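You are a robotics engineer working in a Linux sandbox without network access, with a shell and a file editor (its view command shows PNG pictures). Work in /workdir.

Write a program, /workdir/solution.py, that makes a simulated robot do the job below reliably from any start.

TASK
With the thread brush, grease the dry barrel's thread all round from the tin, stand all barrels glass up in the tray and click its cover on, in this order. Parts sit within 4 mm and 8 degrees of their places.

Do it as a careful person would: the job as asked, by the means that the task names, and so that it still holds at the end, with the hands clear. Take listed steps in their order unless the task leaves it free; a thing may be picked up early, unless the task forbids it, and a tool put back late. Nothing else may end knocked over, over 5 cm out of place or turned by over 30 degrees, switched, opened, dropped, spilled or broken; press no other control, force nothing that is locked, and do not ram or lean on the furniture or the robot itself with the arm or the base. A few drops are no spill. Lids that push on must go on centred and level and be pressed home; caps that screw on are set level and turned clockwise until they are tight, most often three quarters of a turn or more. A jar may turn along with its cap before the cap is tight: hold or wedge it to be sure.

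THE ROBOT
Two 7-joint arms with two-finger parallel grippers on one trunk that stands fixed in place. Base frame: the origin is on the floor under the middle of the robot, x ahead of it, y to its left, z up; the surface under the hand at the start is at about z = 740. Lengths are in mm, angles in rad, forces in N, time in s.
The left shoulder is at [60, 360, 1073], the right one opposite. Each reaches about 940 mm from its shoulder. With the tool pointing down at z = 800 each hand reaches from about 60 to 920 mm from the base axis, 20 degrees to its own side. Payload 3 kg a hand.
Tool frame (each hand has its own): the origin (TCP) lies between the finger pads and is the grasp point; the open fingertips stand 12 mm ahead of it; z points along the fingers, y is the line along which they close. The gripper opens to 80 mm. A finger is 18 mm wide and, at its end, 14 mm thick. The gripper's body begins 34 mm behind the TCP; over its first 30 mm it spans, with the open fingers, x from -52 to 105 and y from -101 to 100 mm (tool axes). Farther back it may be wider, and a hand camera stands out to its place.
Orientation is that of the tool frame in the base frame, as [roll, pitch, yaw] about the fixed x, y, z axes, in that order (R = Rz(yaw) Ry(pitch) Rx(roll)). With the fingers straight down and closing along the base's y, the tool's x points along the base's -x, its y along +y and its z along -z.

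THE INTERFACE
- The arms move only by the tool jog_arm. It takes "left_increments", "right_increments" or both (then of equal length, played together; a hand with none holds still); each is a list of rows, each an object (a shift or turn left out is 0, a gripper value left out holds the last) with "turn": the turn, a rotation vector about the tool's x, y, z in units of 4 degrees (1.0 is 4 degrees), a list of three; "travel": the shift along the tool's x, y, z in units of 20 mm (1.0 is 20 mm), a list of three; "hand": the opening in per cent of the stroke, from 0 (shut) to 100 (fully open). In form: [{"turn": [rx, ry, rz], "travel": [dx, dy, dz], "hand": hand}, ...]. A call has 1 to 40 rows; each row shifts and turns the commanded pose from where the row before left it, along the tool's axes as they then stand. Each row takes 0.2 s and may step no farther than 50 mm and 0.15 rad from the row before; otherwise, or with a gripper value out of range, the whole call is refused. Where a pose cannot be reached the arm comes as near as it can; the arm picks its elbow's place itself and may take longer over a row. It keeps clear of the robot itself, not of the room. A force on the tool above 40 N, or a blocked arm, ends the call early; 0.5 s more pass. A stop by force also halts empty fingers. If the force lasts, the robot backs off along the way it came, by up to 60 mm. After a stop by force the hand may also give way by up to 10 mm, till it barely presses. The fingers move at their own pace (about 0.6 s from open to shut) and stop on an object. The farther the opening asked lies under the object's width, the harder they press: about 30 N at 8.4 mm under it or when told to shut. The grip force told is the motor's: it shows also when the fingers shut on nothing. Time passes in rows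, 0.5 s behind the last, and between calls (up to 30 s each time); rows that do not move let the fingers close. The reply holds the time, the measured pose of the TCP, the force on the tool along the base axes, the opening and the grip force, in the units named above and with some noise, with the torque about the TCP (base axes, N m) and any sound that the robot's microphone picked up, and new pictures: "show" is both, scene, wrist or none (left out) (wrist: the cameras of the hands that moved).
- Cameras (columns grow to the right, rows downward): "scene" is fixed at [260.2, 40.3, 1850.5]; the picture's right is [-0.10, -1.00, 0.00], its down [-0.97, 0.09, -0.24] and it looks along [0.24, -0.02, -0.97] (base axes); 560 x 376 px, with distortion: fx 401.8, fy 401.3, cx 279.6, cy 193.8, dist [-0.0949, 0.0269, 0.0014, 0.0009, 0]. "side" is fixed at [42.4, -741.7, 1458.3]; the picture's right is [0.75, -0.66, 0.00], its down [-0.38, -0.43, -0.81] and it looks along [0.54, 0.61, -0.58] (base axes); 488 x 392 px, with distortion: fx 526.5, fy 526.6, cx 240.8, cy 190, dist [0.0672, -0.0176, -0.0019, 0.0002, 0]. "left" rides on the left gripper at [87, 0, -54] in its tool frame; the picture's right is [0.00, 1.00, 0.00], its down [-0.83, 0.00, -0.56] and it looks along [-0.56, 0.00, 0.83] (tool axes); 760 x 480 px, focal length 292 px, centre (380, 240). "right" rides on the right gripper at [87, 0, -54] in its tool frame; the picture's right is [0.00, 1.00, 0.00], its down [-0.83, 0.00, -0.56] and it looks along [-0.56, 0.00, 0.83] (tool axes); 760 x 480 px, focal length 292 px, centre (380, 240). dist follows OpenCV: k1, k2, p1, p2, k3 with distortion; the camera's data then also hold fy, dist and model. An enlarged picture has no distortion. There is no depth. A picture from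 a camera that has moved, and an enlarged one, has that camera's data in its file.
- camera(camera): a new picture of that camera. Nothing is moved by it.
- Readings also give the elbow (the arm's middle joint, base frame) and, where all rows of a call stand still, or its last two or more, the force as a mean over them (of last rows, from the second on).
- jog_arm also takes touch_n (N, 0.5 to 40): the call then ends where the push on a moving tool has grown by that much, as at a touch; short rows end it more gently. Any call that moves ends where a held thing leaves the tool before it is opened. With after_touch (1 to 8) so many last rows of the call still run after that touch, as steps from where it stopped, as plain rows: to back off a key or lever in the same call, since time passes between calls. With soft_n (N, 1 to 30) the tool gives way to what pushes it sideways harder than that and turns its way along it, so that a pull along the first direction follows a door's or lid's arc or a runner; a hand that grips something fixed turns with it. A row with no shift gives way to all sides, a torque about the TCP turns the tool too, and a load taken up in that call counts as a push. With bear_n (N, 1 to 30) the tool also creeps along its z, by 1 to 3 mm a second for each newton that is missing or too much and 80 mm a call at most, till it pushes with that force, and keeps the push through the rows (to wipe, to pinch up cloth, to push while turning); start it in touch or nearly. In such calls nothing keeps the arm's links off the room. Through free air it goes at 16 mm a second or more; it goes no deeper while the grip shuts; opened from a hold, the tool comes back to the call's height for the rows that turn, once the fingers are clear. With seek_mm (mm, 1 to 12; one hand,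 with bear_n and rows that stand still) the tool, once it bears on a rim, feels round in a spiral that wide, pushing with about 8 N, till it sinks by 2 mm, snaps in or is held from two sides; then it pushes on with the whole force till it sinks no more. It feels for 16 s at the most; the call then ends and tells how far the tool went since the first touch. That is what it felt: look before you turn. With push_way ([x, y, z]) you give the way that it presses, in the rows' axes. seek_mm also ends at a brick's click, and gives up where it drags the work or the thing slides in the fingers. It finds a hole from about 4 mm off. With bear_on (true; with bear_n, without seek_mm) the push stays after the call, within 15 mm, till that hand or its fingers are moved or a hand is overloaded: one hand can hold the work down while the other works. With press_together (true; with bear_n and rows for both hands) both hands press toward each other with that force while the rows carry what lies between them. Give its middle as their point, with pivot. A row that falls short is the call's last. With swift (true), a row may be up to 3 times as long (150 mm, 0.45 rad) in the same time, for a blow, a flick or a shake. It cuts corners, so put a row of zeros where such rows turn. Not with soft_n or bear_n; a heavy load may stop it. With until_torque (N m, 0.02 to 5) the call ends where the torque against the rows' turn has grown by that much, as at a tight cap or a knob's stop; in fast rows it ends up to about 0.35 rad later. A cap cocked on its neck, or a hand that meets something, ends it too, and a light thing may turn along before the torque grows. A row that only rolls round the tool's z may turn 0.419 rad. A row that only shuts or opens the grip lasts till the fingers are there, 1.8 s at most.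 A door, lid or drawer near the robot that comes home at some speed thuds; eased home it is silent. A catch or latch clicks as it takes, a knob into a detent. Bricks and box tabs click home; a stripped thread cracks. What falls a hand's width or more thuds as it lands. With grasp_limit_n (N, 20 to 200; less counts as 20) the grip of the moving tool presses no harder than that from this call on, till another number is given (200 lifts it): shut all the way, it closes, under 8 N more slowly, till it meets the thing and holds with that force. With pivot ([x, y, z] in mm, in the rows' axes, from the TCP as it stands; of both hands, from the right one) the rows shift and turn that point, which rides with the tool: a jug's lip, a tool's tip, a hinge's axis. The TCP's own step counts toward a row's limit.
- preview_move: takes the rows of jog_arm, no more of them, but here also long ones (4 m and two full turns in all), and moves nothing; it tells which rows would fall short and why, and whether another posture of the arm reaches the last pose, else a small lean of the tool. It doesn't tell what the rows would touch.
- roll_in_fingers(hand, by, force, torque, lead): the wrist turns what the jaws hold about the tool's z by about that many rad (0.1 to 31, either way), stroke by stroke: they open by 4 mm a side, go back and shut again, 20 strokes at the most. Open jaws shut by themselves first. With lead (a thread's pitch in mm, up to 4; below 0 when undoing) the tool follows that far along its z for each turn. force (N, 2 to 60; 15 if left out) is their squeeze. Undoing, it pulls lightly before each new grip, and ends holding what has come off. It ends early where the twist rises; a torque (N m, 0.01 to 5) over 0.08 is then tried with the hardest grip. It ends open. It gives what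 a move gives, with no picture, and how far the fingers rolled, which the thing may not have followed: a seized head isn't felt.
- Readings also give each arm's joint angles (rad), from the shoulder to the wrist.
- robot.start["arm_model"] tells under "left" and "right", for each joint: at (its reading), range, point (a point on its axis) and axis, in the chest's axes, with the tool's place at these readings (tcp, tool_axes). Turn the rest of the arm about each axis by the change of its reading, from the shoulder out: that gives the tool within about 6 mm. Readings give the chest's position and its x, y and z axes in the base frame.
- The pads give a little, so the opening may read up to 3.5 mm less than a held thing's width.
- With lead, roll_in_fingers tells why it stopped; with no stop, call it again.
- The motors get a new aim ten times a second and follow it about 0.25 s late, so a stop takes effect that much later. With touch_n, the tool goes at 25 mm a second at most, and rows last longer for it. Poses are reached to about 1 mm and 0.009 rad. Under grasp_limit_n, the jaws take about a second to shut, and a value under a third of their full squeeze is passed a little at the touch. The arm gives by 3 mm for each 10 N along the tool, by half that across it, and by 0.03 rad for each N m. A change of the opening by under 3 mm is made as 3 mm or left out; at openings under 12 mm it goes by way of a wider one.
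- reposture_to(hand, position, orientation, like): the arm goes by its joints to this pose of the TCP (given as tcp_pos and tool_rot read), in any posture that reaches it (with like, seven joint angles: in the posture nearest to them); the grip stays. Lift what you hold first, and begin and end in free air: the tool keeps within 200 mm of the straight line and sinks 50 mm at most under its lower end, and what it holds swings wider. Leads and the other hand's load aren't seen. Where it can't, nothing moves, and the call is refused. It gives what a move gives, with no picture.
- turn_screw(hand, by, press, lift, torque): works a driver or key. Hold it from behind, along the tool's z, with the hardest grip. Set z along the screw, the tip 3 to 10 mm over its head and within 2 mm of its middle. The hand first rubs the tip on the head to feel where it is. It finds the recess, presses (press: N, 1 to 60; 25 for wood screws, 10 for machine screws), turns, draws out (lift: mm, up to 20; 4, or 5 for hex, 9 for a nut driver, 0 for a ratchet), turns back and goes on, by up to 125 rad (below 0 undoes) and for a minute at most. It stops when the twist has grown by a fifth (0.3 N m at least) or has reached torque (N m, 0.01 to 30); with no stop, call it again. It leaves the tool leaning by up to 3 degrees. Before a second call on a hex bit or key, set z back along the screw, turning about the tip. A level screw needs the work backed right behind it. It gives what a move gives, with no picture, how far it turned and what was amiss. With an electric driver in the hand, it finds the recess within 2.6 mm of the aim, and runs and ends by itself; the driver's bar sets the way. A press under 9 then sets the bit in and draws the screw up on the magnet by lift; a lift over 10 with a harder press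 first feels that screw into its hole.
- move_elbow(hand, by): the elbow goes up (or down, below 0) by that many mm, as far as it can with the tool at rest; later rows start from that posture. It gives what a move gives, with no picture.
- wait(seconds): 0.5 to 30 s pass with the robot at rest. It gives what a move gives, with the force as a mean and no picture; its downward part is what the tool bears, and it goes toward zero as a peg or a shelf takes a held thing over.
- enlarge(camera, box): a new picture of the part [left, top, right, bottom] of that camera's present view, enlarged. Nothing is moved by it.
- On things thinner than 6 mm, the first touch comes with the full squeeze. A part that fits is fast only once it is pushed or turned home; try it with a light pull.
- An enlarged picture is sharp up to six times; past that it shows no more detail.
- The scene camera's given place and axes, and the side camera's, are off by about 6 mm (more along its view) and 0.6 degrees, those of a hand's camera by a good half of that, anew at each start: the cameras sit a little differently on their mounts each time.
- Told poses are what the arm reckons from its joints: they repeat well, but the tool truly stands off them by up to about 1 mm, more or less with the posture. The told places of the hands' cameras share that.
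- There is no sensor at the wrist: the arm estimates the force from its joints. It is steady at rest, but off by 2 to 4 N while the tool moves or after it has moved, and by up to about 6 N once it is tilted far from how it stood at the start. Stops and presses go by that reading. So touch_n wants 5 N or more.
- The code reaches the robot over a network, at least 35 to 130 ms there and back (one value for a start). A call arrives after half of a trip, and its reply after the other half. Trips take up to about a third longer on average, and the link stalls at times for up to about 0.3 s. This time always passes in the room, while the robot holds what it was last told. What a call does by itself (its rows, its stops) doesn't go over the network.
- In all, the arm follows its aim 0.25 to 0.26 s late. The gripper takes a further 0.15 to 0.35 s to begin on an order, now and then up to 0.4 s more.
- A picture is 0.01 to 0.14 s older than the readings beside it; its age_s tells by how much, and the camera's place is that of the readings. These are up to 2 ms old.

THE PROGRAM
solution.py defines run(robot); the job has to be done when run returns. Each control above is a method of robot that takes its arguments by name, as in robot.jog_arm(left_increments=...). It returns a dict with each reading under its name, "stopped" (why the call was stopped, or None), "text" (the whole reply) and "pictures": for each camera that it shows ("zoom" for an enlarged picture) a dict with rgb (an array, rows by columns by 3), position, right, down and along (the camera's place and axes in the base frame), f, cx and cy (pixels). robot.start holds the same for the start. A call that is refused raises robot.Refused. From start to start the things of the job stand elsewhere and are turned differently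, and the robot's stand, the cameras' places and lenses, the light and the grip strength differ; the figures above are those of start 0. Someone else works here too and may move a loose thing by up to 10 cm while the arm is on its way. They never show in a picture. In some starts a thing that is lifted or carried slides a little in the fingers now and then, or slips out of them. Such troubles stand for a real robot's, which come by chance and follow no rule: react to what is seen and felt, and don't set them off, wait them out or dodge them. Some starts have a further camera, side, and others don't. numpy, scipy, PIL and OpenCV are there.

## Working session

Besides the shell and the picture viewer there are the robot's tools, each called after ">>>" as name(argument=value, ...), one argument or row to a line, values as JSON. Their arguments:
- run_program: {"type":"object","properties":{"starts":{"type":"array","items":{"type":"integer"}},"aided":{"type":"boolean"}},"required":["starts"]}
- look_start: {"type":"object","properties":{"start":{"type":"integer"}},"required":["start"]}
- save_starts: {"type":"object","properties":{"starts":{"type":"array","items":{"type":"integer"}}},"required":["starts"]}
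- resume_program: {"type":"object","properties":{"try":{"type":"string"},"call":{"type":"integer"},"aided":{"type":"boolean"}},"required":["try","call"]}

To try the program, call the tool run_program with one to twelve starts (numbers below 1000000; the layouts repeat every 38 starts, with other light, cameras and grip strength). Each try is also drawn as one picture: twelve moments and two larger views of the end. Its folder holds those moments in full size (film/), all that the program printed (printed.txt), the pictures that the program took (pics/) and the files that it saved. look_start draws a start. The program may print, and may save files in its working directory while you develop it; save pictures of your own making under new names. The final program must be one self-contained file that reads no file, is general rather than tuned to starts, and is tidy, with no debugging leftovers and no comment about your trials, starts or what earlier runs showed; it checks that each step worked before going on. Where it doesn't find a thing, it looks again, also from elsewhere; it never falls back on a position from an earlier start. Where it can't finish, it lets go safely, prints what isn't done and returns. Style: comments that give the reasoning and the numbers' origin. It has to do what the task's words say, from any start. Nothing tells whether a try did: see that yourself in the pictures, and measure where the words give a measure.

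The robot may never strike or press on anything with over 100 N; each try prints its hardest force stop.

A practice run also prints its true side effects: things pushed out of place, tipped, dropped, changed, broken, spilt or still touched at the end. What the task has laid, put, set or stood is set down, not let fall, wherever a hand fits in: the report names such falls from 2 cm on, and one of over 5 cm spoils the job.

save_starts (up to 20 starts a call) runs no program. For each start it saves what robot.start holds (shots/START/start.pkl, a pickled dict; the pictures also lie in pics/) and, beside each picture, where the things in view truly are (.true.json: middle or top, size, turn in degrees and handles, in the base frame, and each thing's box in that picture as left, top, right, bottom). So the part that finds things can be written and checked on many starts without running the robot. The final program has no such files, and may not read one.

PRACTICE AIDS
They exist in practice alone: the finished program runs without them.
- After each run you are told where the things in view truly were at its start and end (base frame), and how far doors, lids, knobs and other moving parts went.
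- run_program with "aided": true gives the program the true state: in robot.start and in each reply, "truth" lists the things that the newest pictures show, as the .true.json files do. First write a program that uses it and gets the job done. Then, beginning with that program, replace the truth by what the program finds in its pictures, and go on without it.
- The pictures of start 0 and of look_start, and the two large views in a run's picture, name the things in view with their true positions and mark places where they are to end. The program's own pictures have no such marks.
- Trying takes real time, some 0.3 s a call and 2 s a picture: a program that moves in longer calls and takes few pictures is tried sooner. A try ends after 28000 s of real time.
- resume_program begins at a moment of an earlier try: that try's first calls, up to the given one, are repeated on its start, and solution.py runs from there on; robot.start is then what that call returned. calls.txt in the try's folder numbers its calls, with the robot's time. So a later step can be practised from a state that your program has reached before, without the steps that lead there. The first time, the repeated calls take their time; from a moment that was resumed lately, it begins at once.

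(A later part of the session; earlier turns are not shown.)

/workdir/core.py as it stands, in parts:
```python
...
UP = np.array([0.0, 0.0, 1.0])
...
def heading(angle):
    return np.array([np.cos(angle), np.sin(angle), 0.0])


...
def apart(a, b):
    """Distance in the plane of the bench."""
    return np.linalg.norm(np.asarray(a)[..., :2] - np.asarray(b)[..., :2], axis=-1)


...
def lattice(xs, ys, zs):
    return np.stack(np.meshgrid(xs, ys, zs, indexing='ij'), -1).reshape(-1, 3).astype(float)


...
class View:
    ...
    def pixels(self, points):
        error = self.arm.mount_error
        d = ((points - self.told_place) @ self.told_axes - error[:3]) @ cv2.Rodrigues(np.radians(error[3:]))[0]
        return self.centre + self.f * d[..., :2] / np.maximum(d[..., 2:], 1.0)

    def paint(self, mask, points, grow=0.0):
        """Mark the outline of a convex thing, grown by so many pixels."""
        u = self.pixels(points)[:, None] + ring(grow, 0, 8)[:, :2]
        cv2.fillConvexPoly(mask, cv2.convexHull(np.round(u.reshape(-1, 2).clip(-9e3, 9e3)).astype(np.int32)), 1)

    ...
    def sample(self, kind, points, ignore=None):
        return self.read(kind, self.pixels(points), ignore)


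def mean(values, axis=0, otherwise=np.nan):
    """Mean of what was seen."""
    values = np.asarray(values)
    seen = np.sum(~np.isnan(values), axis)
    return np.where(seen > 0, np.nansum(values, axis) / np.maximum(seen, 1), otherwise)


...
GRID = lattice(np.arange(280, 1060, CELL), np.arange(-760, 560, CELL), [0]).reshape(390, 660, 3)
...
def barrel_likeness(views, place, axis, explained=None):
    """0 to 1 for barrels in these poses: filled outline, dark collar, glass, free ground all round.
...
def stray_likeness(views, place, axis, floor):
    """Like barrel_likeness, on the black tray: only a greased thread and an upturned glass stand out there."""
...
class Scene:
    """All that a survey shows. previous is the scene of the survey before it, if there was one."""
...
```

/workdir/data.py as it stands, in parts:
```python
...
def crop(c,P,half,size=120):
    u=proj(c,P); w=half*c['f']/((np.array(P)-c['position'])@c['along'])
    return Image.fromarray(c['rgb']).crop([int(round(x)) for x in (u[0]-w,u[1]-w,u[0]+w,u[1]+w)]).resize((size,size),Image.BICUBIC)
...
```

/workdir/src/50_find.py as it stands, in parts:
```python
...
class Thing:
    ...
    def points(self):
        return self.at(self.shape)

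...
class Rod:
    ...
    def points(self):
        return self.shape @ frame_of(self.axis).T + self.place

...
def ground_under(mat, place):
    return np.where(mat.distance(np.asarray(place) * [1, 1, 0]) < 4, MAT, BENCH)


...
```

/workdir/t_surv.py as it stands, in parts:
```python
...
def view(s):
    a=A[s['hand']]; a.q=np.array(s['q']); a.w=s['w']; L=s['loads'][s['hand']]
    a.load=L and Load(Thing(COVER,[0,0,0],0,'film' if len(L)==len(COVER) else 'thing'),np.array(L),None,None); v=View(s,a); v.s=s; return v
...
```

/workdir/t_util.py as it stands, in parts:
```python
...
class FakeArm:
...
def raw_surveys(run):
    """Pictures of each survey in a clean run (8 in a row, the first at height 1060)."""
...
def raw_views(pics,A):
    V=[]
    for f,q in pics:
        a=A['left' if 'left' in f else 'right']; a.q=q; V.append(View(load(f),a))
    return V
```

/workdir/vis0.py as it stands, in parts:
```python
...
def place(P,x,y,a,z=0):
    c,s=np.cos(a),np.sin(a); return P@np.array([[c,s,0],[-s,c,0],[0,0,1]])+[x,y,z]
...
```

```bash
cd /workdir && sed -n 300,586p src/70_job.py
```

```text
        q = working_grip(brush)
        self.travel(arm, at_height(q, HIGH_HOVER))
        self.take(arm, brush, q, BRUSH_HELD, HIGH_HOVER)
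        self.note_brush_line(to_tool(q, brush.at([BRUSH_GRIP, BRUSH_HALF])))

    def note_brush_line(self, line):
        """Note how the brush lies in the hand, and with it the pose that lays it level on its rest."""
        self.brush_line, home = line, self.scene.brush_home
        q = self.brush_pose(home.ends[1], np.arcsin(home.axis[2]), home.yaw)
        q[4] = min(q[4], BRUSH_LEAN + 0.2)  # keeps the camera off the mat; the rest levels a drooping brush
        self.right.load = self.right.load._replace(back_to=q)

    def brush_pose(self, tip, elevation, yaw=np.pi / 2):
        """The right hand's pose that puts the brush's tip there, pointing up by the elevation."""
        grip, end = self.brush_line
        way = unit(end - grip)
        return pose_for(tip, end, yaw, elevation + np.arctan2(way[2], -way[0]))

    def roll_to(self, yaw, turn=0.4):
        self.left.move(pose(self.work_place, yaw), turn=turn)
        self.check_hold(self.left)

    def nearer_first(self, rolls):
        return sorted(rolls, key=lambda roll: abs(roll - self.left.q[3]))

    def measure_brush(self):
        """Show the brush to the left camera from both sides, for it pivots in the fingers under 3 N.

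        Returns the tuft's blue as a share of its green."""
        arm = self.right
        self.left.raise_elbow()
        arm.raise_elbow()
        self.travel(arm, self.brush_pose(self.foot + [0, -40, 10], 0.05))
        self.check_hold(arm)
        views = []
        for roll in self.nearer_first(ROLL):
            self.roll_to(roll)
            views.append(self.left.look())
        line = find_held_brush(views, to_room(arm.q, self.brush_line))
        if line is None:
            raise Trouble('the brush is not to be seen in the hand')
        self.note_brush_line(to_tool(arm.q, line))
        # Making up for more than 7 degrees would bring the right hand into the left one's sweep,
        # or its camera down among the things on the mat.
        if abs(self.brush_pose(self.foot, 0)[4] - BRUSH_LEAN) > 0.12:
            raise Trouble('the brush has turned in the fingers')
        # Whatever error the camera has, it shifts the barrel as it does the tuft.
        self.foot = self.work_place - (FOOT_UNDER_HAND + find_slide(views, self.left.load.points)) * UP
        tuft = line[1] - np.arange(3, 12)[:, None] * unit(line[1] - line[0])
        return mean([mean(view.sample('blue', tuft)) for view in views])

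    def dip(self):
        """Find the tin again and dip the tuft into its middle at 45 degrees, which clears the rim."""
        arm, tin = self.right, self.scene.tin
        viewpoint = pose(tin.place + [-60, 10, 135], np.pi / 2)
        self.travel(arm, moved(viewpoint, [0, -30, 50]))  # with room under the tuft, and the left hand well clear
        arm.unwind()
        arm.move(viewpoint)
        if not tin.refine([arm.look()]):
            raise Trouble('the tin is not where it was')
        above = self.brush_pose(tin.place + 60 * UP, -0.78)
        arm.move(above, moved(above, -35 * UP), rest=0)
        arm.go(moved(above, (GREASE_LEVEL - self.dip_depth - 60) * UP), step=3, rest=2, touch_n=10)
        arm.move(above, rest=0)

    def load_brush(self):
        """Dip till the tuft is cream: its blue is 0.6 of its green when dry, and 0.8 with grease on."""
        for _ in range(3):
            self.dip()
            if self.measure_brush() > 0.68:
                return
            self.dip_depth = min(self.dip_depth + 2, 7)
        raise Trouble('the brush takes up no grease')

    def stroke(self, side, row):
        """Lay the tuft's side against the thread and roll the barrel past it, to and fro."""
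        def beside(gap, past, height=row):  # 8 degrees upward keeps the right hand under the left one's sweep
            return self.brush_pose(self.foot + [side * gap, past, height], 0.14)

        def force_at(gap, height):
            self.right.move(beside(gap, 5, height), step=8, rest=3)
            return -side * self.right.reply['left_wrist_force'][0]
        # The roll that pulls along the brush draws the tuft down by about 1.5 mm, so it comes last and higher.
        start, end = ROLL[::side]
        self.roll_to(start)
        self.right.move(beside(24, -30), beside(24, 5), step=5, rest=0, touch_n=15)
        try:
            for roll, height in ((end, row), (start, row + 1.5)):
                # The tuft touches at 17 mm from the axis and gives by 0.6 N/mm. It needs about 3 N to stay
                # in touch all the way round, which the left arm reads well while it rests.
                free, gap = force_at(24, height), 13.0
                while (push := force_at(gap, height) - free) < 2.6 and gap > 9.5:
                    gap -= min((3.2 - push) / 0.6, 2)
                if push < 1.5:
                    raise Trouble('the brush does not touch the thread')
                self.roll_to(roll, turn=0.11)
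        finally:
            self.right.move(beside(24, 5), beside(24, -30), rest=0)
        self.check_hold(self.right)

    def thin_rows(self):
        """Turn the barrel before the right camera, which keeps clear of the left hand's sweep."""
        self.travel(self.right, pose(self.foot + [0, -150, 15], np.pi / 2, 0.52), opening=80)
        views = []
        for roll in np.linspace(*self.nearer_first((1.2, -3.7)), 5):
            self.roll_to(roll)
            views.append(self.right.look_closely(self.foot + 14 * UP, 70))
        # An even coat reads about 0.9 and a thin patch under 0.8. Light alone may pull the reading down, so
        # less is asked from the fourth coat on. A bare patch reads under 0.3; it calls for both rows,
        # since a half that is all bare can't be told from the foot or the collar.
        self.coats += 1
        readings, enough = thinnest_coats(views, self.foot), np.clip(0.97 - 0.05 * self.coats, 0.6, 0.82)
        return [row for row, reading in zip(THREAD_ROWS, readings) if reading < enough or readings.min() < 0.3]

    def grease(self):
        """Brush the rows that are still to do, lay the brush back, check the coat and set the barrel down."""
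        scene = self.scene
        self.make_room_for_brush()
        self.work_place = scene.work_place()
        self.take_dry_barrel()
        self.travel(self.left, pose(self.work_place, ROLL[0]))
        self.foot = self.work_place - FOOT_UNDER_HAND * UP
        if self.rows_to_brush:
            self.take_brush()
            self.measure_brush()
            while self.rows_to_brush:
                for side in (-1, 1):
                    self.load_brush()
                    # The tip's height is known to 2 mm, so after a thin coat another height is tried.
                    self.stroke(side, self.rows_to_brush[0] - 2 * (self.coats % 2))
                self.rows_to_brush.pop(0)
                self.rows_brushed += 1
            self.lay_brush_down(self.right)
        self.rows_to_brush = self.thin_rows()
        if self.rows_to_brush:
            self.left.missed.append(self.left.load.back_to)  # another grip puts the thin patch elsewhere in the roll
            raise Trouble('the thread is not greased all round')
        self.greased = True
        self.park(self.right)
        barrel = self.left.load.thing
        results = scene.pockets(self.arms) + scene.stands(barrel)
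        self.deliver(self.first_feasible(scene.deliveries(self.left, barrel, self.left.load.back_to, results)))

    # ---- the cover -------------------------------------------------------
    def look_round(self, arm, place):
        views = []
        for q in self.scene.viewpoints(arm, place):
            self.travel(arm, q, opening=80)
            views.append(arm.look())
        return views

    def take_cover(self):
        """Measure tray and cover with the hand that is to join them, take the cover, and return the plan."""
        scene = self.scene
        arm = self.first_feasible(plan for arm in self.arms for plan in scene.cover_plans(arm)).arm
        views = self.look_round(arm, scene.tray.place)
        if glass_in_pockets(views, scene.tray).min() < 0.4:
            raise Trouble('a pocket shows no glass')
        if not scene.tray.refine(scene.hide_seated(views)):
            raise Trouble('the tray is not where it was')
        if not scene.cover.refine(self.look_round(arm, scene.cover.place)):
            raise Trouble('the cover is not where it was')
        plan = self.first_feasible(scene.cover_plans(arm))
        self.travel(arm, at_height(plan.take, HOVER), opening=WIDE)
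        if not scene.cover.is_in_place([arm.look()]):
            raise Trouble('the cover has been moved')
        self.take(arm, scene.cover, plan.take, COVER_HELD, HIGH_HOVER)
        return plan

    def retake_cover(self, arm):
        """Find the cover near where it has slipped out, and lift it high enough for one end to hang down."""
        cover, arm.load = self.scene.cover, None
        near = pose((*arm.q[:2], MAT + 15), arm.q[3])  # halfway between the bench and the barrels' tops
        fallen = find_fallen_cover(self.look_round(arm, near[:3]), near)
        if fallen is None:
            raise Trouble('the cover is not near where it slipped')
        _, _, take, put, _ = self.first_feasible(self.scene.cover_returns(arm, fallen))
        try:
            self.travel(arm, at_height(take, HIGH_HOVER + 30), opening=WIDER)
            self.take(arm, cover, take, COVER_HELD, HIGH_HOVER + 30)
        finally:
            arm.load = Load(cover, to_tool(put, cover.points()), put, COVER_HELD)

    def return_cover(self, arm):
        """Put the cover back even if it has slipped out: leaning on tin or barrels, it would mislead the survey."""
        for _ in range(4):
            if arm.load and arm.load.thing is self.scene.cover and not self.cover_is_on:
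                with suppress(Trouble):
                    if not self.holds(arm):
                        self.retake_cover(arm)
                    self.put_back(arm)

    def lay_cover_on(self, arm, put):
        """Lower the cover onto the tray by touch; it doesn't matter if it slips out once it is over it."""
        try:
            self.travel(arm, at_height(put, HIGH_HOVER))
            self.check_hold(arm)
            self.check_tray(arm, 0)
            arm.move(moved(put, 16 * UP), step=5, touch_n=9, rest=0)
            arm.go(moved(put, -2 * UP), step=2, touch_n=8)
        except Trouble:
            if self.holds(arm) or apart(arm.q, put) > 15:
                raise

    def regrip_cover(self, arm, put):
        """Feel for its top with open fingers and take its ridge anew; the hand's height then tells the cover's."""
        arm.move(opening=60, rest=4)
        arm.go(at_height(arm.q, put[2] - 5), step=2, touch_n=8)
        arm.move(moved(arm.measured(), 2 * UP))
        arm.move(opening=0, rest=6)
        self.check_hold(arm)

    def close_tray(self):
        _, arm, _, put, _ = self.take_cover()

        def rides_high(by):
            return not self.closed and arm.measured()[2] > put[2] + by
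        self.lay_cover_on(arm, put)
        # Within 2.5 mm of its place the cover drops over the tray and rests about 1 mm short of home.
        # If it seems higher it has either slid in the fingers or landed on the tray's top, where
        # pressing would wedge it: then feel for the place first.
        if rides_high(1.8) or not self.holds(arm):
            self.regrip_cover(arm, put)
        if rides_high(2.1):
            arm.seek(25, 6)
            self.closed = arm.clicked()
        if rides_high(2.8):
            arm.move(at_height(arm.q, HIGH_HOVER + 10), step=10)
            raise Trouble('the cover does not go over the tray')
        # It clicks at 10 to 20 N; the second push stays under the arm's limit of 40.
        for force in (24, 37):
            if not self.closed:
                arm.go(at_height(arm.q, put[2] - 22), step=1.5, touch_n=force)
                self.closed = arm.clicked()
        # Clicked or not, it is not lifted again now, for the tray could come with it.
        self.cover_is_on = True
        arm.go(at_height(arm.q, put[2]), step=3)
        self.release(arm)

    # ---- the whole -------------------------------------------------------
    def work(self):
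        """Do what is left, in the task's order. A barrel may need three carries: laid, stood and seated."""
        self.tidy_brush()
        if not self.greased:
            self.grease()
        for _ in range(3 * len(POCKETS)):
            if self.scene.barrels:
                self.seat_next()
        self.close_tray()

    def seated_count(self):
        return self.scene.filled.sum() if self.scene else 0

    def progress(self):
        """Rows count for four coats only, so that brushing in vain comes to an end."""
        return self.greased + self.seated_count() + min(self.rows_brushed, 4 * len(THREAD_ROWS))

    def undone(self):
        steps = [(self.greased, 'greasing the dry barrel'),
                 (self.seated_count() == len(POCKETS), 'standing all barrels in the tray'),
                 (self.closed, 'clicking the cover on'),
                 (not self.scene or self.scene.brush_is_home(), 'laying the brush back on its rest')]
        return [step for done, step in steps if not done]


def run(robot):
    job = Job(robot)
    # Whatever goes wrong, the answer is the same: empty the hands, look at everything anew, go on.
    # A ValueError comes from a fit that has found nothing in its picture to go by.
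    setbacks = (Trouble, robot.Refused, ValueError)
    stuck, best = 0, job.progress()
    while stuck < PATIENCE and not job.cover_is_on:
        try:
            job.clear_hands()
            job.survey((0, 20, -20)[stuck % 3])
            job.work()
        except setbacks as trouble:
            print('Starting over from a fresh look:', trouble)
        stuck, best = (0, job.progress()) if job.progress() > best else (stuck + 1, best)
    try:
        job.clear_hands()
    except setbacks as trouble:
        print('The arms could not be drawn aside:', trouble)
        for arm in job.arms:
            with suppress(*setbacks):
                job.let_go(arm)
    print('Not done: ' + ', '.join(job.undone()) if job.undone() else 'The job is done.')
```

```bash
cd /workdir && cat > t50.py <<'EOF'
from t_util import *
import sys
run=sys.argv[1]; P=np.array(eval(sys.argv[2]),float); idx=int(sys.argv[3])
A={h:FakeArm(h) for h in('left','right')}; R=raw_surveys('runs/'+run); print(len(R),[r[0][0][-14:] for r in R])
V=raw_views(R[idx],A)
W=Image.new('RGB',(4*330,2*330))
for k,(v,(f,q)) in enumerate(zip(V,R[idx])):
    u=v.pixels(P); s=v.f/np.linalg.norm(P-v.told_place)*55
    W.paste(Image.open(f).crop((int(u[0]-s),int(u[1]-s),int(u[0]+s),int(u[1]+s))).resize((330,330),Image.LANCZOS),((k%4)*330,(k//4)*330))
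W.save('view/a.png')
EOF
python3 t50.py 098_start279 '[501,129,768]' 2
```

```text
16 ['s/009_left.png', 's/073_left.png', 's/250_left.png', 's/271_left.png', 's/291_left.png', 's/312_left.png', 's/332_left.png', 's/353_left.png', 's/373_left.png', 's/393_left.png', 's/413_left.png', 's/433_left.png', 's/453_left.png', 's/472_left.png', 's/492_left.png', 's/512_left.png']
```

View /workdir/view/a.png

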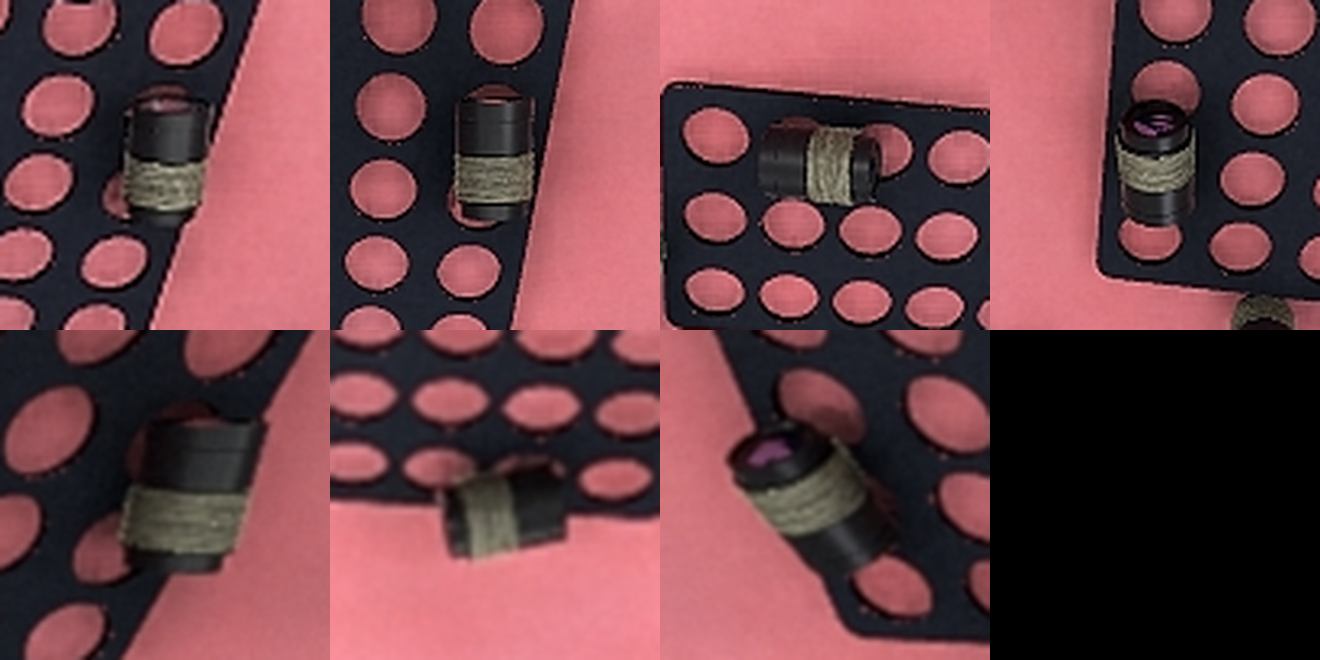

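```bash
cd /workdir && cat mk.sh; ls core.py -la; cat > t51.py <<'EOF'
from t_util import *
import sys
run=sys.argv[1]; P=np.array(eval(sys.argv[2]),float)
A={h:FakeArm(h) for h in('left','right')}; R=raw_surveys('runs/'+run); S=None
for i in eval(sys.argv[3]):
    V=raw_views(R[i],A); S=Scene(V,list(A.values()),S)
    print(i,'missing',S.missing,[tuple(b.place.round()) for b in S.barrels])
    if S.missing:
        for z in (764,766,768,770):
            spots=lattice(np.arange(-8,9,1.)+P[0],np.arange(-8,9,1.)+P[1],[z])
            pl=np.vstack([spots]*32); ax=np.repeat([heading(k*np.pi/16) for k in range(32)],len(spots),0)
            s=barrel_likeness(V,pl,ax); k=s.argmax()
            t=stray_likeness(V,pl,ax,z-12); j=t.argmax()
            print(z,'like',s[k].round(2),pl[k],ax[k].round(2),'stray',t[j].round(2),pl[j],ax[j].round(2))
EOF
python3 t51.py 098_start279 '[501,129,768]' '[0,1,2,3,4]'
```

```text
#!/bin/bash
# usage: mk.sh [dev file]  -> builds solution.py
cd /workdir
python3 -c "
import glob
open('core.py','w').write('\n\n\n'.join(open(f).read().strip() for f in sorted(glob.glob('src/[0-9]*.py')))+'\n')"
if [ -n "$1" ]; then cat core.py src/$1 > solution.py; else cp core.py solution.py; fi
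python3 -m py_compile solution.py
-rw-r--r-- 1 agent agent 95428 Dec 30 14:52 core.py
0 missing 0 [(np.float64(675.0), np.float64(-164.0), np.float64(770.0)), (np.float64(365.0), np.float64(-139.0), np.float64(770.0)), (np.float64(431.0), np.float64(89.0), np.float64(770.0)), (np.float64(475.0), np.float64(-11.0), np.float64(770.0)), (np.float64(639.0), np.float64(-221.0), np.float64(770.0)), (np.float64(609.0), np.float64(188.0), np.float64(770.0)), (np.float64(400.0), np.float64(207.0), np.float64(770.0)), (np.float64(402.0), np.float64(28.0), np.float64(770.0))]
1 missing 0 [(np.float64(639.0), np.float64(-221.0), np.float64(770.0)), (np.float64(675.0), np.float64(-163.0), np.float64(770.0)), (np.float64(547.0), np.float64(181.0), np.float64(770.0)), (np.float64(607.0), np.float64(188.0), np.float64(770.0)), (np.float64(431.0), np.float64(89.0), np.float64(770.0)), (np.float64(474.0), np.float64(-11.0), np.float64(770.0)), (np.float64(399.0), np.float64(206.0), np.float64(770.0)), (np.float64(402.0), np.float64(28.0), np.float64(770.0))]
2 missing 1 [(np.float64(431.0), np.float64(89.0), np.float64(770.0)), (np.float64(674.0), np.float64(-163.0), np.float64(770.0)), (np.float64(474.0), np.float64(-12.0), np.float64(770.0)), (np.float64(639.0), np.float64(-221.0), np.float64(770.0)), (np.float64(399.0), np.float64(206.0), np.float64(770.0)), (np.float64(607.0), np.float64(188.0), np.float64(770.0)), (np.float64(402.0), np.float64(27.0), np.float64(770.0))]
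764 like 0.67 [497. 130. 764.] [-1.  0.  0.] stray 0.51 [498. 128. 764.] [-0.98 -0.2   0.  ]
766 like 0.65 [497. 130. 766.] [-1.  0.  0.] stray 0.61 [509. 130. 766.] [0.98 0.2  0.  ]
768 like 0.6 [499. 130. 768.] [-1.  0.  0.] stray 0.71 [498. 129. 768.] [-1.  0.  0.]
770 like 0.55 [500. 129. 770.] [-1.  0.  0.] stray 0.73 [509. 129. 770.] [1. 0. 0.]
3 missing 1 [(np.float64(639.0), np.float64(-220.0), np.float64(770.0)), (np.float64(431.0), np.float64(89.0), np.float64(770.0)), (np.float64(675.0), np.float64(-163.0), np.float64(770.0)), (np.float64(474.0), np.float64(-11.0), np.float64(770.0)), (np.float64(607.0), np.float64(188.0), np.float64(770.0)), (np.float64(399.0), np.float64(206.0), np.float64(770.0)), (np.float64(402.0), np.float64(27.0), np.float64(770.0))]
764 like 0.63 [497. 130. 764.] [-1.  0.  0.] stray 0.51 [499. 129. 764.] [-1.  0.  0.]
766 like 0.64 [497. 130. 766.] [-1.  0.  0.] stray 0.61 [498. 129. 766.] [-1.  0.  0.]
768 like 0.56 [498. 130. 768.] [-1.  0.  0.] stray 0.72 [498. 129. 768.] [-1.  0.  0.]
770 like 0.52 [499. 129. 770.] [-1.  0.  0.] stray 0.75 [509. 129. 770.] [1. 0. 0.]
4 missing 1 [(np.float64(675.0), np.float64(-164.0), np.float64(770.0)), (np.float64(639.0), np.float64(-221.0), np.float64(770.0)), (np.float64(474.0), np.float64(-12.0), np.float64(770.0)), (np.float64(431.0), np.float64(89.0), np.float64(770.0)), (np.float64(399.0), np.float64(206.0), np.float64(770.0)), (np.float64(607.0), np.float64(188.0), np.float64(770.0)), (np.float64(402.0), np.float64(27.0), np.float64(770.0))]
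764 like 0.61 [497. 129. 764.] [-1.  0.  0.] stray 0.5 [499. 129. 764.] [-0.98 -0.2   0.  ]
766 like 0.61 [497. 129. 766.] [-1.  0.  0.] stray 0.59 [509. 131. 766.] [0.98 0.2  0.  ]
768 like 0.59 [497. 129. 768.] [-1.  0.  0.] stray 0.7 [498. 129. 768.] [-1.  0.  0.]
770 like 0.53 [499. 128. 770.] [-1.  0.  0.] stray 0.72 [509. 129. 770.] [0.98 0.2  0.  ]
```

```bash
cd /workdir; nproc; ls -d runs/0{79,81,85,87,97,98}_* | wc -l; cat src/dev_drop.py src/dev_drop2.py src/dev_c3.py src/dev_log.py; cat surv.sh
```

```text
2
72

def _work(self):
    self.greased=True; sc=self.scene; s=self.robot
    rng=np.random.default_rng(int(sc.tray.place[0]*10))
    offs=[0,0,1.5,3,6,10,16,24]; rng.shuffle(offs)
    n=0
    for barrel in sorted(sc.barrels,key=lambda b:b.place[0]):
        plans=sc.seatings(self.arms,barrel)
        if not plans or n>=5: continue
        try:
            plan=self.first_feasible(plans); arm=plan.arm
            self.take_barrel(arm,barrel,plan.take)
        except Trouble as t:
            print('skip',t); self.clear_hands(); continue
        off=offs[n]; n+=1
        q=moved(plan.put,off*heading(rng.uniform(0,6.28)))
        self.travel(arm,at_height(q,HOVER))
        arm.go(opening=28,rest=8); arm.load=None
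        arm.go(at_height(q,HOVER+60))
        arm.look(); T=[t for t in s.last.get('truth',[]) if 'barrel' in t['name']]
        pocket=next(k for k in range(8) if apart(sc.seated(k).place,plan.result.place)<5)
        old=getattr(self,'oldT',[])
        T=[t for t in T if all(np.linalg.norm(np.array(t['centre'])-o)>2 for o in old)]
        if T:
            t=min(T,key=lambda t:apart(t['centre'],plan.result.place)); self.oldT=old+[np.array(t['centre'])]
            print('drop off',off,'->',(np.array(t['centre'])-plan.result.place).round(1),'tilt',t['tilt'])
        sc.filled[pocket]=True; sc.barrels.remove(barrel)
    self.clear_hands()
    try: self.survey(0)
    except Trouble as t: print('survey',t)
    print('filled',self.scene.filled.astype(int),len(self.scene.barrels))
    self.cover_is_on=True
Job.work=_work

_ct=Job.check_tray
def check_tray(self,arm,trust):
    _ct(self,arm,trust)
    if not arm.load: return
    self.k=getattr(self,'k',0)+1
    if not hasattr(self,'rng'): self.rng=np.random.default_rng(int(self.scene.tray.place[0]*10))
    cover=arm.load.thing is self.scene.cover
    if cover and getattr(self,'cd',0): return
    if cover or (self.k in (2,4,7,10) and "dry" not in min([t for t in self.robot.last["truth"] if "barrel" in t["name"]],key=lambda t:np.linalg.norm(arm.q[:3]-t["centre"]))["name"]):
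        self.cd=cover
        off=self.rng.uniform(0,4) if cover else self.rng.uniform(7,20); q=arm.q.copy()
        arm.go(moved(q,off*heading(self.rng.uniform(0,6.28)))); arm.go(opening=30,rest=6); arm.go(q,opening=0,rest=3)
        self.robot.camera(camera=arm.name)
        print('DROP',cover,round(off,1),[(t['centre'],t['tilt']) for t in self.robot.last['truth'] if ('cover' in t['name'] and cover) or 'barrel' in t['name'] and (t['tilt']>5 or t['centre'][2]>776)], self.scene.tray.place.round(1))
Job.check_tray=check_tray

_init0=Job.__init__
def init0(self,robot):
    _init0(self,robot); self.greased=True
Job.__init__=init0

import json,sys,traceback
_run=run
class Spy:
    def __init__(s,robot): s.r=robot; s.start=robot.start; s.Refused=robot.Refused; s.n=0; s.log=[]; s.T=list(robot.start.get('truth',[])); s.t=0
    def __getattr__(s,k):
        f=getattr(s.r,k)
        def g(**a):
            try: r=f(**a)
            except s.Refused as e: print('  REFUSED',k,stack(),e); raise
            s.n+=1; s.t=r.get('t',s.t)
            if k=='jog_arm':
                note=[l for l in r['text'].split('\n') if 'heard' in l or 'out of reach' in l]
                if note or r['stopped']: print('  #',s.n,stack(),r['stopped'],note)
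            if k=='reposture_to': print('   unwind',s.n,a['hand'],stack().split('>')[-1],np.round(a['like'],2).tolist(),r[a['hand']+'_joint angles'],r['stopped'])
            s.last=r
            return r
        return g
def stack(): return '>'.join(f.name for f in traceback.extract_stack() if f.name in Job.__dict__ and f.name!='work')
def looker(_look):
  def look(self,*a):
    v=_look(self,*a); s=self.robot; job=s.job
    s.log.append(dict(tag=stack(),n=s.n,hand=self.name,truth=s.last.get('truth',[]),pos=v.told_place.tolist(),q=v.q.tolist(),w=self.width(),mount=self.mount_error.tolist(),
        qs={a.name:a.measured().tolist() for a in job.arms},loads={a.name:a.load and a.load.points.tolist() for a in job.arms},filled=job.scene and job.scene.filled.tolist()))
    json.dump(dict(log=s.log,things=[]),open('log.json','w'))
    if self.load:
        mid=to_room(v.q,self.load.points).mean(0) ; T=s.last.get('truth',[])
        T=[t for t in T if ('barrel' if isinstance(self.load.thing,Barrel) else 'brush' if self.load.width<10 else 'cover') in t['name']]
        if T:
            t=min(T,key=lambda t:np.linalg.norm(mid-t['centre'])); exp=mid+(UP*-4.33*0 if 0 else 0)
            if isinstance(self.load.thing,Barrel): P=to_room(v.q,self.load.points); exp=(P[:24].mean(0)+P[48:].mean(0))/2
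            print('   held',s.n,t['name'][:9],((t['centre']-exp)@axes(v.q)).round(1),'tilt',t['tilt'])
    return v
  return look
Arm.look=looker(Arm.look); Arm.look_closely=looker(Arm.look_closely)
_init=Job.__init__
def init(self,robot): _init(self,robot); robot.job=self
Job.__init__=init
_ff=Job.first_feasible
def ff(self,plans):
    plans=sorted(plans,key=lambda p:p.cost); p=_ff(self,plans); print('plan',self.robot.n,'t',round(self.robot.t),stack().split('>')[0],[i for i,x in enumerate(plans) if x is p][0],p.arm.name,round(p.cost,1),p.take[:5].round(1).tolist(),p.put[:5].round(1).tolist()); return p
Job.first_feasible=ff
_lower=Job.lower
def lower(self,arm,q): h=_lower(self,arm,q); print('   lower',round(h,1),arm.reading('wrist_force')); return h
Job.lower=lower
_go=Arm.go
def go(self,*a,**k):
    ok=_go(self,*a,**k); e=self.measured()-(a[-1] if a else self.q)
    with open('drift.txt','a') as f: print(self.robot.n,self.name[0],stack().split('>')[-1],e[:3].round(1),(e[3:]*1000).round(),self.reading('wrist_force'),self.width(),self.reading('joint angles').round(2).tolist(),self.reading('elbow').round().tolist(),self.q[:5].round(1).tolist(),file=f)
    return ok
Arm.go=go
def run(robot):
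    import contextlib
    with open('out.txt','w',buffering=1) as f, contextlib.redirect_stdout(f): _run(Spy(robot))
_mb=Job.measure_brush
def mb(self): c=_mb(self); print('   cream',c); return c
Job.measure_brush=mb
_tc=thinnest_coats
def thinnest_coats(*a): c=_tc(*a); print('   coat',c); return c
#!/bin/bash
cd /workdir; cat src/[0-9]*.py > core.py; rm -f /tmp/surv_*.json
for p in "$@"; do ls -d runs/${p}_*; done | OMP_NUM_THREADS=1 OPENBLAS_NUM_THREADS=1 xargs -P $(nproc) -n1 python3 t_surv.py
python3 - <<'P'
import json,glob,numpy as np
np.set_printoptions(suppress=True,precision=2)
R=[r for f in sorted(glob.glob('/tmp/surv_*.json')) for r in json.load(open(f))]
for k in sorted({r[1] for r in R}):
    X=[r for r in R if r[1]==k]
    if k=='fail': print('FAIL',[(x[0],x[2],x[3] if isinstance(x[3],str) else '') for x in X])
    elif k=='count': print('count',len(X),[x for x in X if x[3]!=8])
    else:
        v=np.array([x[3] for x in X]); w=X[np.abs(v).max(1).argmax()]
        print(k,len(v),'rms',np.sqrt((v**2).mean(0)),'max',np.abs(v).max(0),'min',v.min(0) if k in('dry','glassmin') else '',w[0],w[2])
P
```

```bash
cd /workdir && cat > t52.py <<'EOF'
from t_util import *
import sys,time
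run=sys.argv[1]
A={h:FakeArm(h) for h in('left','right')}; R=raw_surveys(run); S=None
_fb=find_barrels; LOG={}
def find_barrels(views,mat,taken,count):
    B=_fb(views,mat,taken,count); LOG.update(taken=taken,mat=mat); return B
for i in range(min(len(R),4)):
    V=raw_views(R[i],A)
    try: S=Scene(V,list(A.values()),S)
    except Trouble as t: print(run[5:],i,t); continue
    views=V; mat=LOG['mat']; taken=LOG['taken']; t0=time.time()
    ground = ground_under(mat, GRID)
    filled = mean([view.sample('thing', GRID + (ground + 14)[..., None] * UP) for view in views])
    oc = (cv2.blur(np.nan_to_num(filled).astype(np.float32), (5, 5)) > 0.7) & ~taken
    spots, floor = GRID[oc], ground[oc]
    keep=np.all([apart(spots,b.place)>22 for b in S.barrels]+[np.ones(len(spots),bool)],0); spots,floor=spots[keep],floor[keep]
    ex=[np.zeros(v.shape,np.uint8) for v in views]
    for b in S.barrels:
        for v,m in zip(views,ex): v.paint(m,b.points(),1.5)
    out=[]
    if len(spots):
        up=spots+(floor+18)[:,None]*UP; s=barrel_likeness(views,up,np.tile(UP,(len(up),1)),ex); out.append(('up',s.max(),up[s.argmax()]))
        c=np.all(spots[:,:2]%4==0,1)
        for dz in (0,4):
            if not c.any(): break
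            pl=np.vstack([(spots+(floor+12+dz)[:,None]*UP)[c]]*16); ax=np.repeat([heading(k*np.pi/8) for k in range(16)],c.sum(),0)
            s=barrel_likeness(views,pl,ax,ex); out.append(('ly%d'%dz,s.max(),pl[s.argmax()]))
            t=stray_likeness(views,pl,ax,740); out.append(('st%d'%dz,t.max(),pl[t.argmax()]))
            out.append(('sum%d'%dz,(s+t).max(),pl[(s+t).argmax()]))
    print(run[5:],i,'miss',S.missing,'n',len(spots),' '.join('%s %.2f@%d,%d'%(k,v,p[0],p[1]) for k,v,p in out),'lying',[tuple(b.place.round().astype(int).tolist()) for b in S.barrels if not b.upright],flush=True)
EOF
(ls -d runs/098_start279 runs/09{7,8}_* | awk '!s[$0]++' | OMP_NUM_THREADS=1 OPENBLAS_NUM_THREADS=1 timeout 560 xargs -P 2 -n1 python3 t52.py) > /tmp/t52.txt 2>&1; cat /tmp/t52.txt
```

```text
Traceback (most recent call last):
  File "/workdir/t52.py", line 12, in <module>
    views=V; mat=LOG['mat']; taken=LOG['taken']; t0=time.time()
                 ~~~^^^^^^^
KeyError: 'mat'
Traceback (most recent call last):
  File "/workdir/t52.py", line 12, in <module>
    views=V; mat=LOG['mat']; taken=LOG['taken']; t0=time.time()
                 ~~~^^^^^^^
KeyError: 'mat'
Traceback (most recent call last):
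  File "/workdir/t52.py", line 12, in <module>
    views=V; mat=LOG['mat']; taken=LOG['taken']; t0=time.time()
                 ~~~^^^^^^^
KeyError: 'mat'
Traceback (most recent call last):
  File "/workdir/t52.py", line 12, in <module>
    views=V; mat=LOG['mat']; taken=LOG['taken']; t0=time.time()
                 ~~~^^^^^^^
KeyError: 'mat'
Traceback (most recent call last):
  File "/workdir/t52.py", line 12, in <module>
    views=V; mat=LOG['mat']; taken=LOG['taken']; t0=time.time()
                 ~~~^^^^^^^
KeyError: 'mat'
Traceback (most recent call last):
  File "/workdir/t52.py", line 12, in <module>
    views=V; mat=LOG['mat']; taken=LOG['taken']; t0=time.time()
                 ~~~^^^^^^^
KeyError: 'mat'
Traceback (most recent call last):
  File "/workdir/t52.py", line 12, in <module>
    views=V; mat=LOG['mat']; taken=LOG['taken']; t0=time.time()
                 ~~~^^^^^^^
KeyError: 'mat'
Traceback (most recent call last):
  File "/workdir/t52.py", line 12, in <module>
    views=V; mat=LOG['mat']; taken=LOG['taken']; t0=time.time()
                 ~~~^^^^^^^
KeyError: 'mat'
Traceback (most recent call last):
  File "/workdir/t52.py", line 12, in <module>
    views=V; mat=LOG['mat']; taken=LOG['taken']; t0=time.time()
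                 ~~~^^^^^^^
KeyError: 'mat'
Traceback (most recent call last):
  File "/workdir/t52.py", line 12, in <module>
    views=V; mat=LOG['mat']; taken=LOG['taken']; t0=time.time()
                 ~~~^^^^^^^
KeyError: 'mat'
Traceback (most recent call last):
  File "/workdir/t52.py", line 12, in <module>
    views=V; mat=LOG['mat']; taken=LOG['taken']; t0=time.time()
                 ~~~^^^^^^^
KeyError: 'mat'
Traceback (most recent call last):
  File "/workdir/t52.py", line 12, in <module>
    views=V; mat=LOG['mat']; taken=LOG['taken']; t0=time.time()
                 ~~~^^^^^^^
KeyError: 'mat'
Traceback (most recent call last):
  File "/workdir/t52.py", line 12, in <module>
    views=V; mat=LOG['mat']; taken=LOG['taken']; t0=time.time()
                 ~~~^^^^^^^
KeyError: 'mat'
Traceback (most recent call last):
  File "/workdir/t52.py", line 12, in <module>
    views=V; mat=LOG['mat']; taken=LOG['taken']; t0=time.time()
                 ~~~^^^^^^^
KeyError: 'mat'
Traceback (most recent call last):
  File "/workdir/t52.py", line 12, in <module>
    views=V; mat=LOG['mat']; taken=LOG['taken']; t0=time.time()
                 ~~~^^^^^^^
KeyError: 'mat'
Traceback (most recent call last):
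  File "/workdir/t52.py", line 12, in <module>
    views=V; mat=LOG['mat']; taken=LOG['taken']; t0=time.time()
                 ~~~^^^^^^^
KeyError: 'mat'
Traceback (most recent call last):
  File "/workdir/t52.py", line 12, in <module>
    views=V; mat=LOG['mat']; taken=LOG['taken']; t0=time.time()
                 ~~~^^^^^^^
KeyError: 'mat'
Traceback (most recent call last):
  File "/workdir/t52.py", line 12, in <module>
    views=V; mat=LOG['mat']; taken=LOG['taken']; t0=time.time()
                 ~~~^^^^^^^
KeyError: 'mat'
Traceback (most recent call last):
  File "/workdir/t52.py", line 12, in <module>
    views=V; mat=LOG['mat']; taken=LOG['taken']; t0=time.time()
                 ~~~^^^^^^^
KeyError: 'mat'
Traceback (most recent call last):
  File "/workdir/t52.py", line 12, in <module>
    views=V; mat=LOG['mat']; taken=LOG['taken']; t0=time.time()
                 ~~~^^^^^^^
KeyError: 'mat'
Traceback (most recent call last):
  File "/workdir/t52.py", line 12, in <module>
    views=V; mat=LOG['mat']; taken=LOG['taken']; t0=time.time()
                 ~~~^^^^^^^
KeyError: 'mat'
Traceback (most recent call last):
  File "/workdir/t52.py", line 12, in <module>
    views=V; mat=LOG['mat']; taken=LOG['taken']; t0=time.time()
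                 ~~~^^^^^^^
KeyError: 'mat'
Traceback (most recent call last):
  File "/workdir/t52.py", line 12, in <module>
    views=V; mat=LOG['mat']; taken=LOG['taken']; t0=time.time()
                 ~~~^^^^^^^
KeyError: 'mat'
Traceback (most recent call last):
  File "/workdir/t52.py", line 12, in <module>
    views=V; mat=LOG['mat']; taken=LOG['taken']; t0=time.time()
                 ~~~^^^^^^^
KeyError: 'mat'
```

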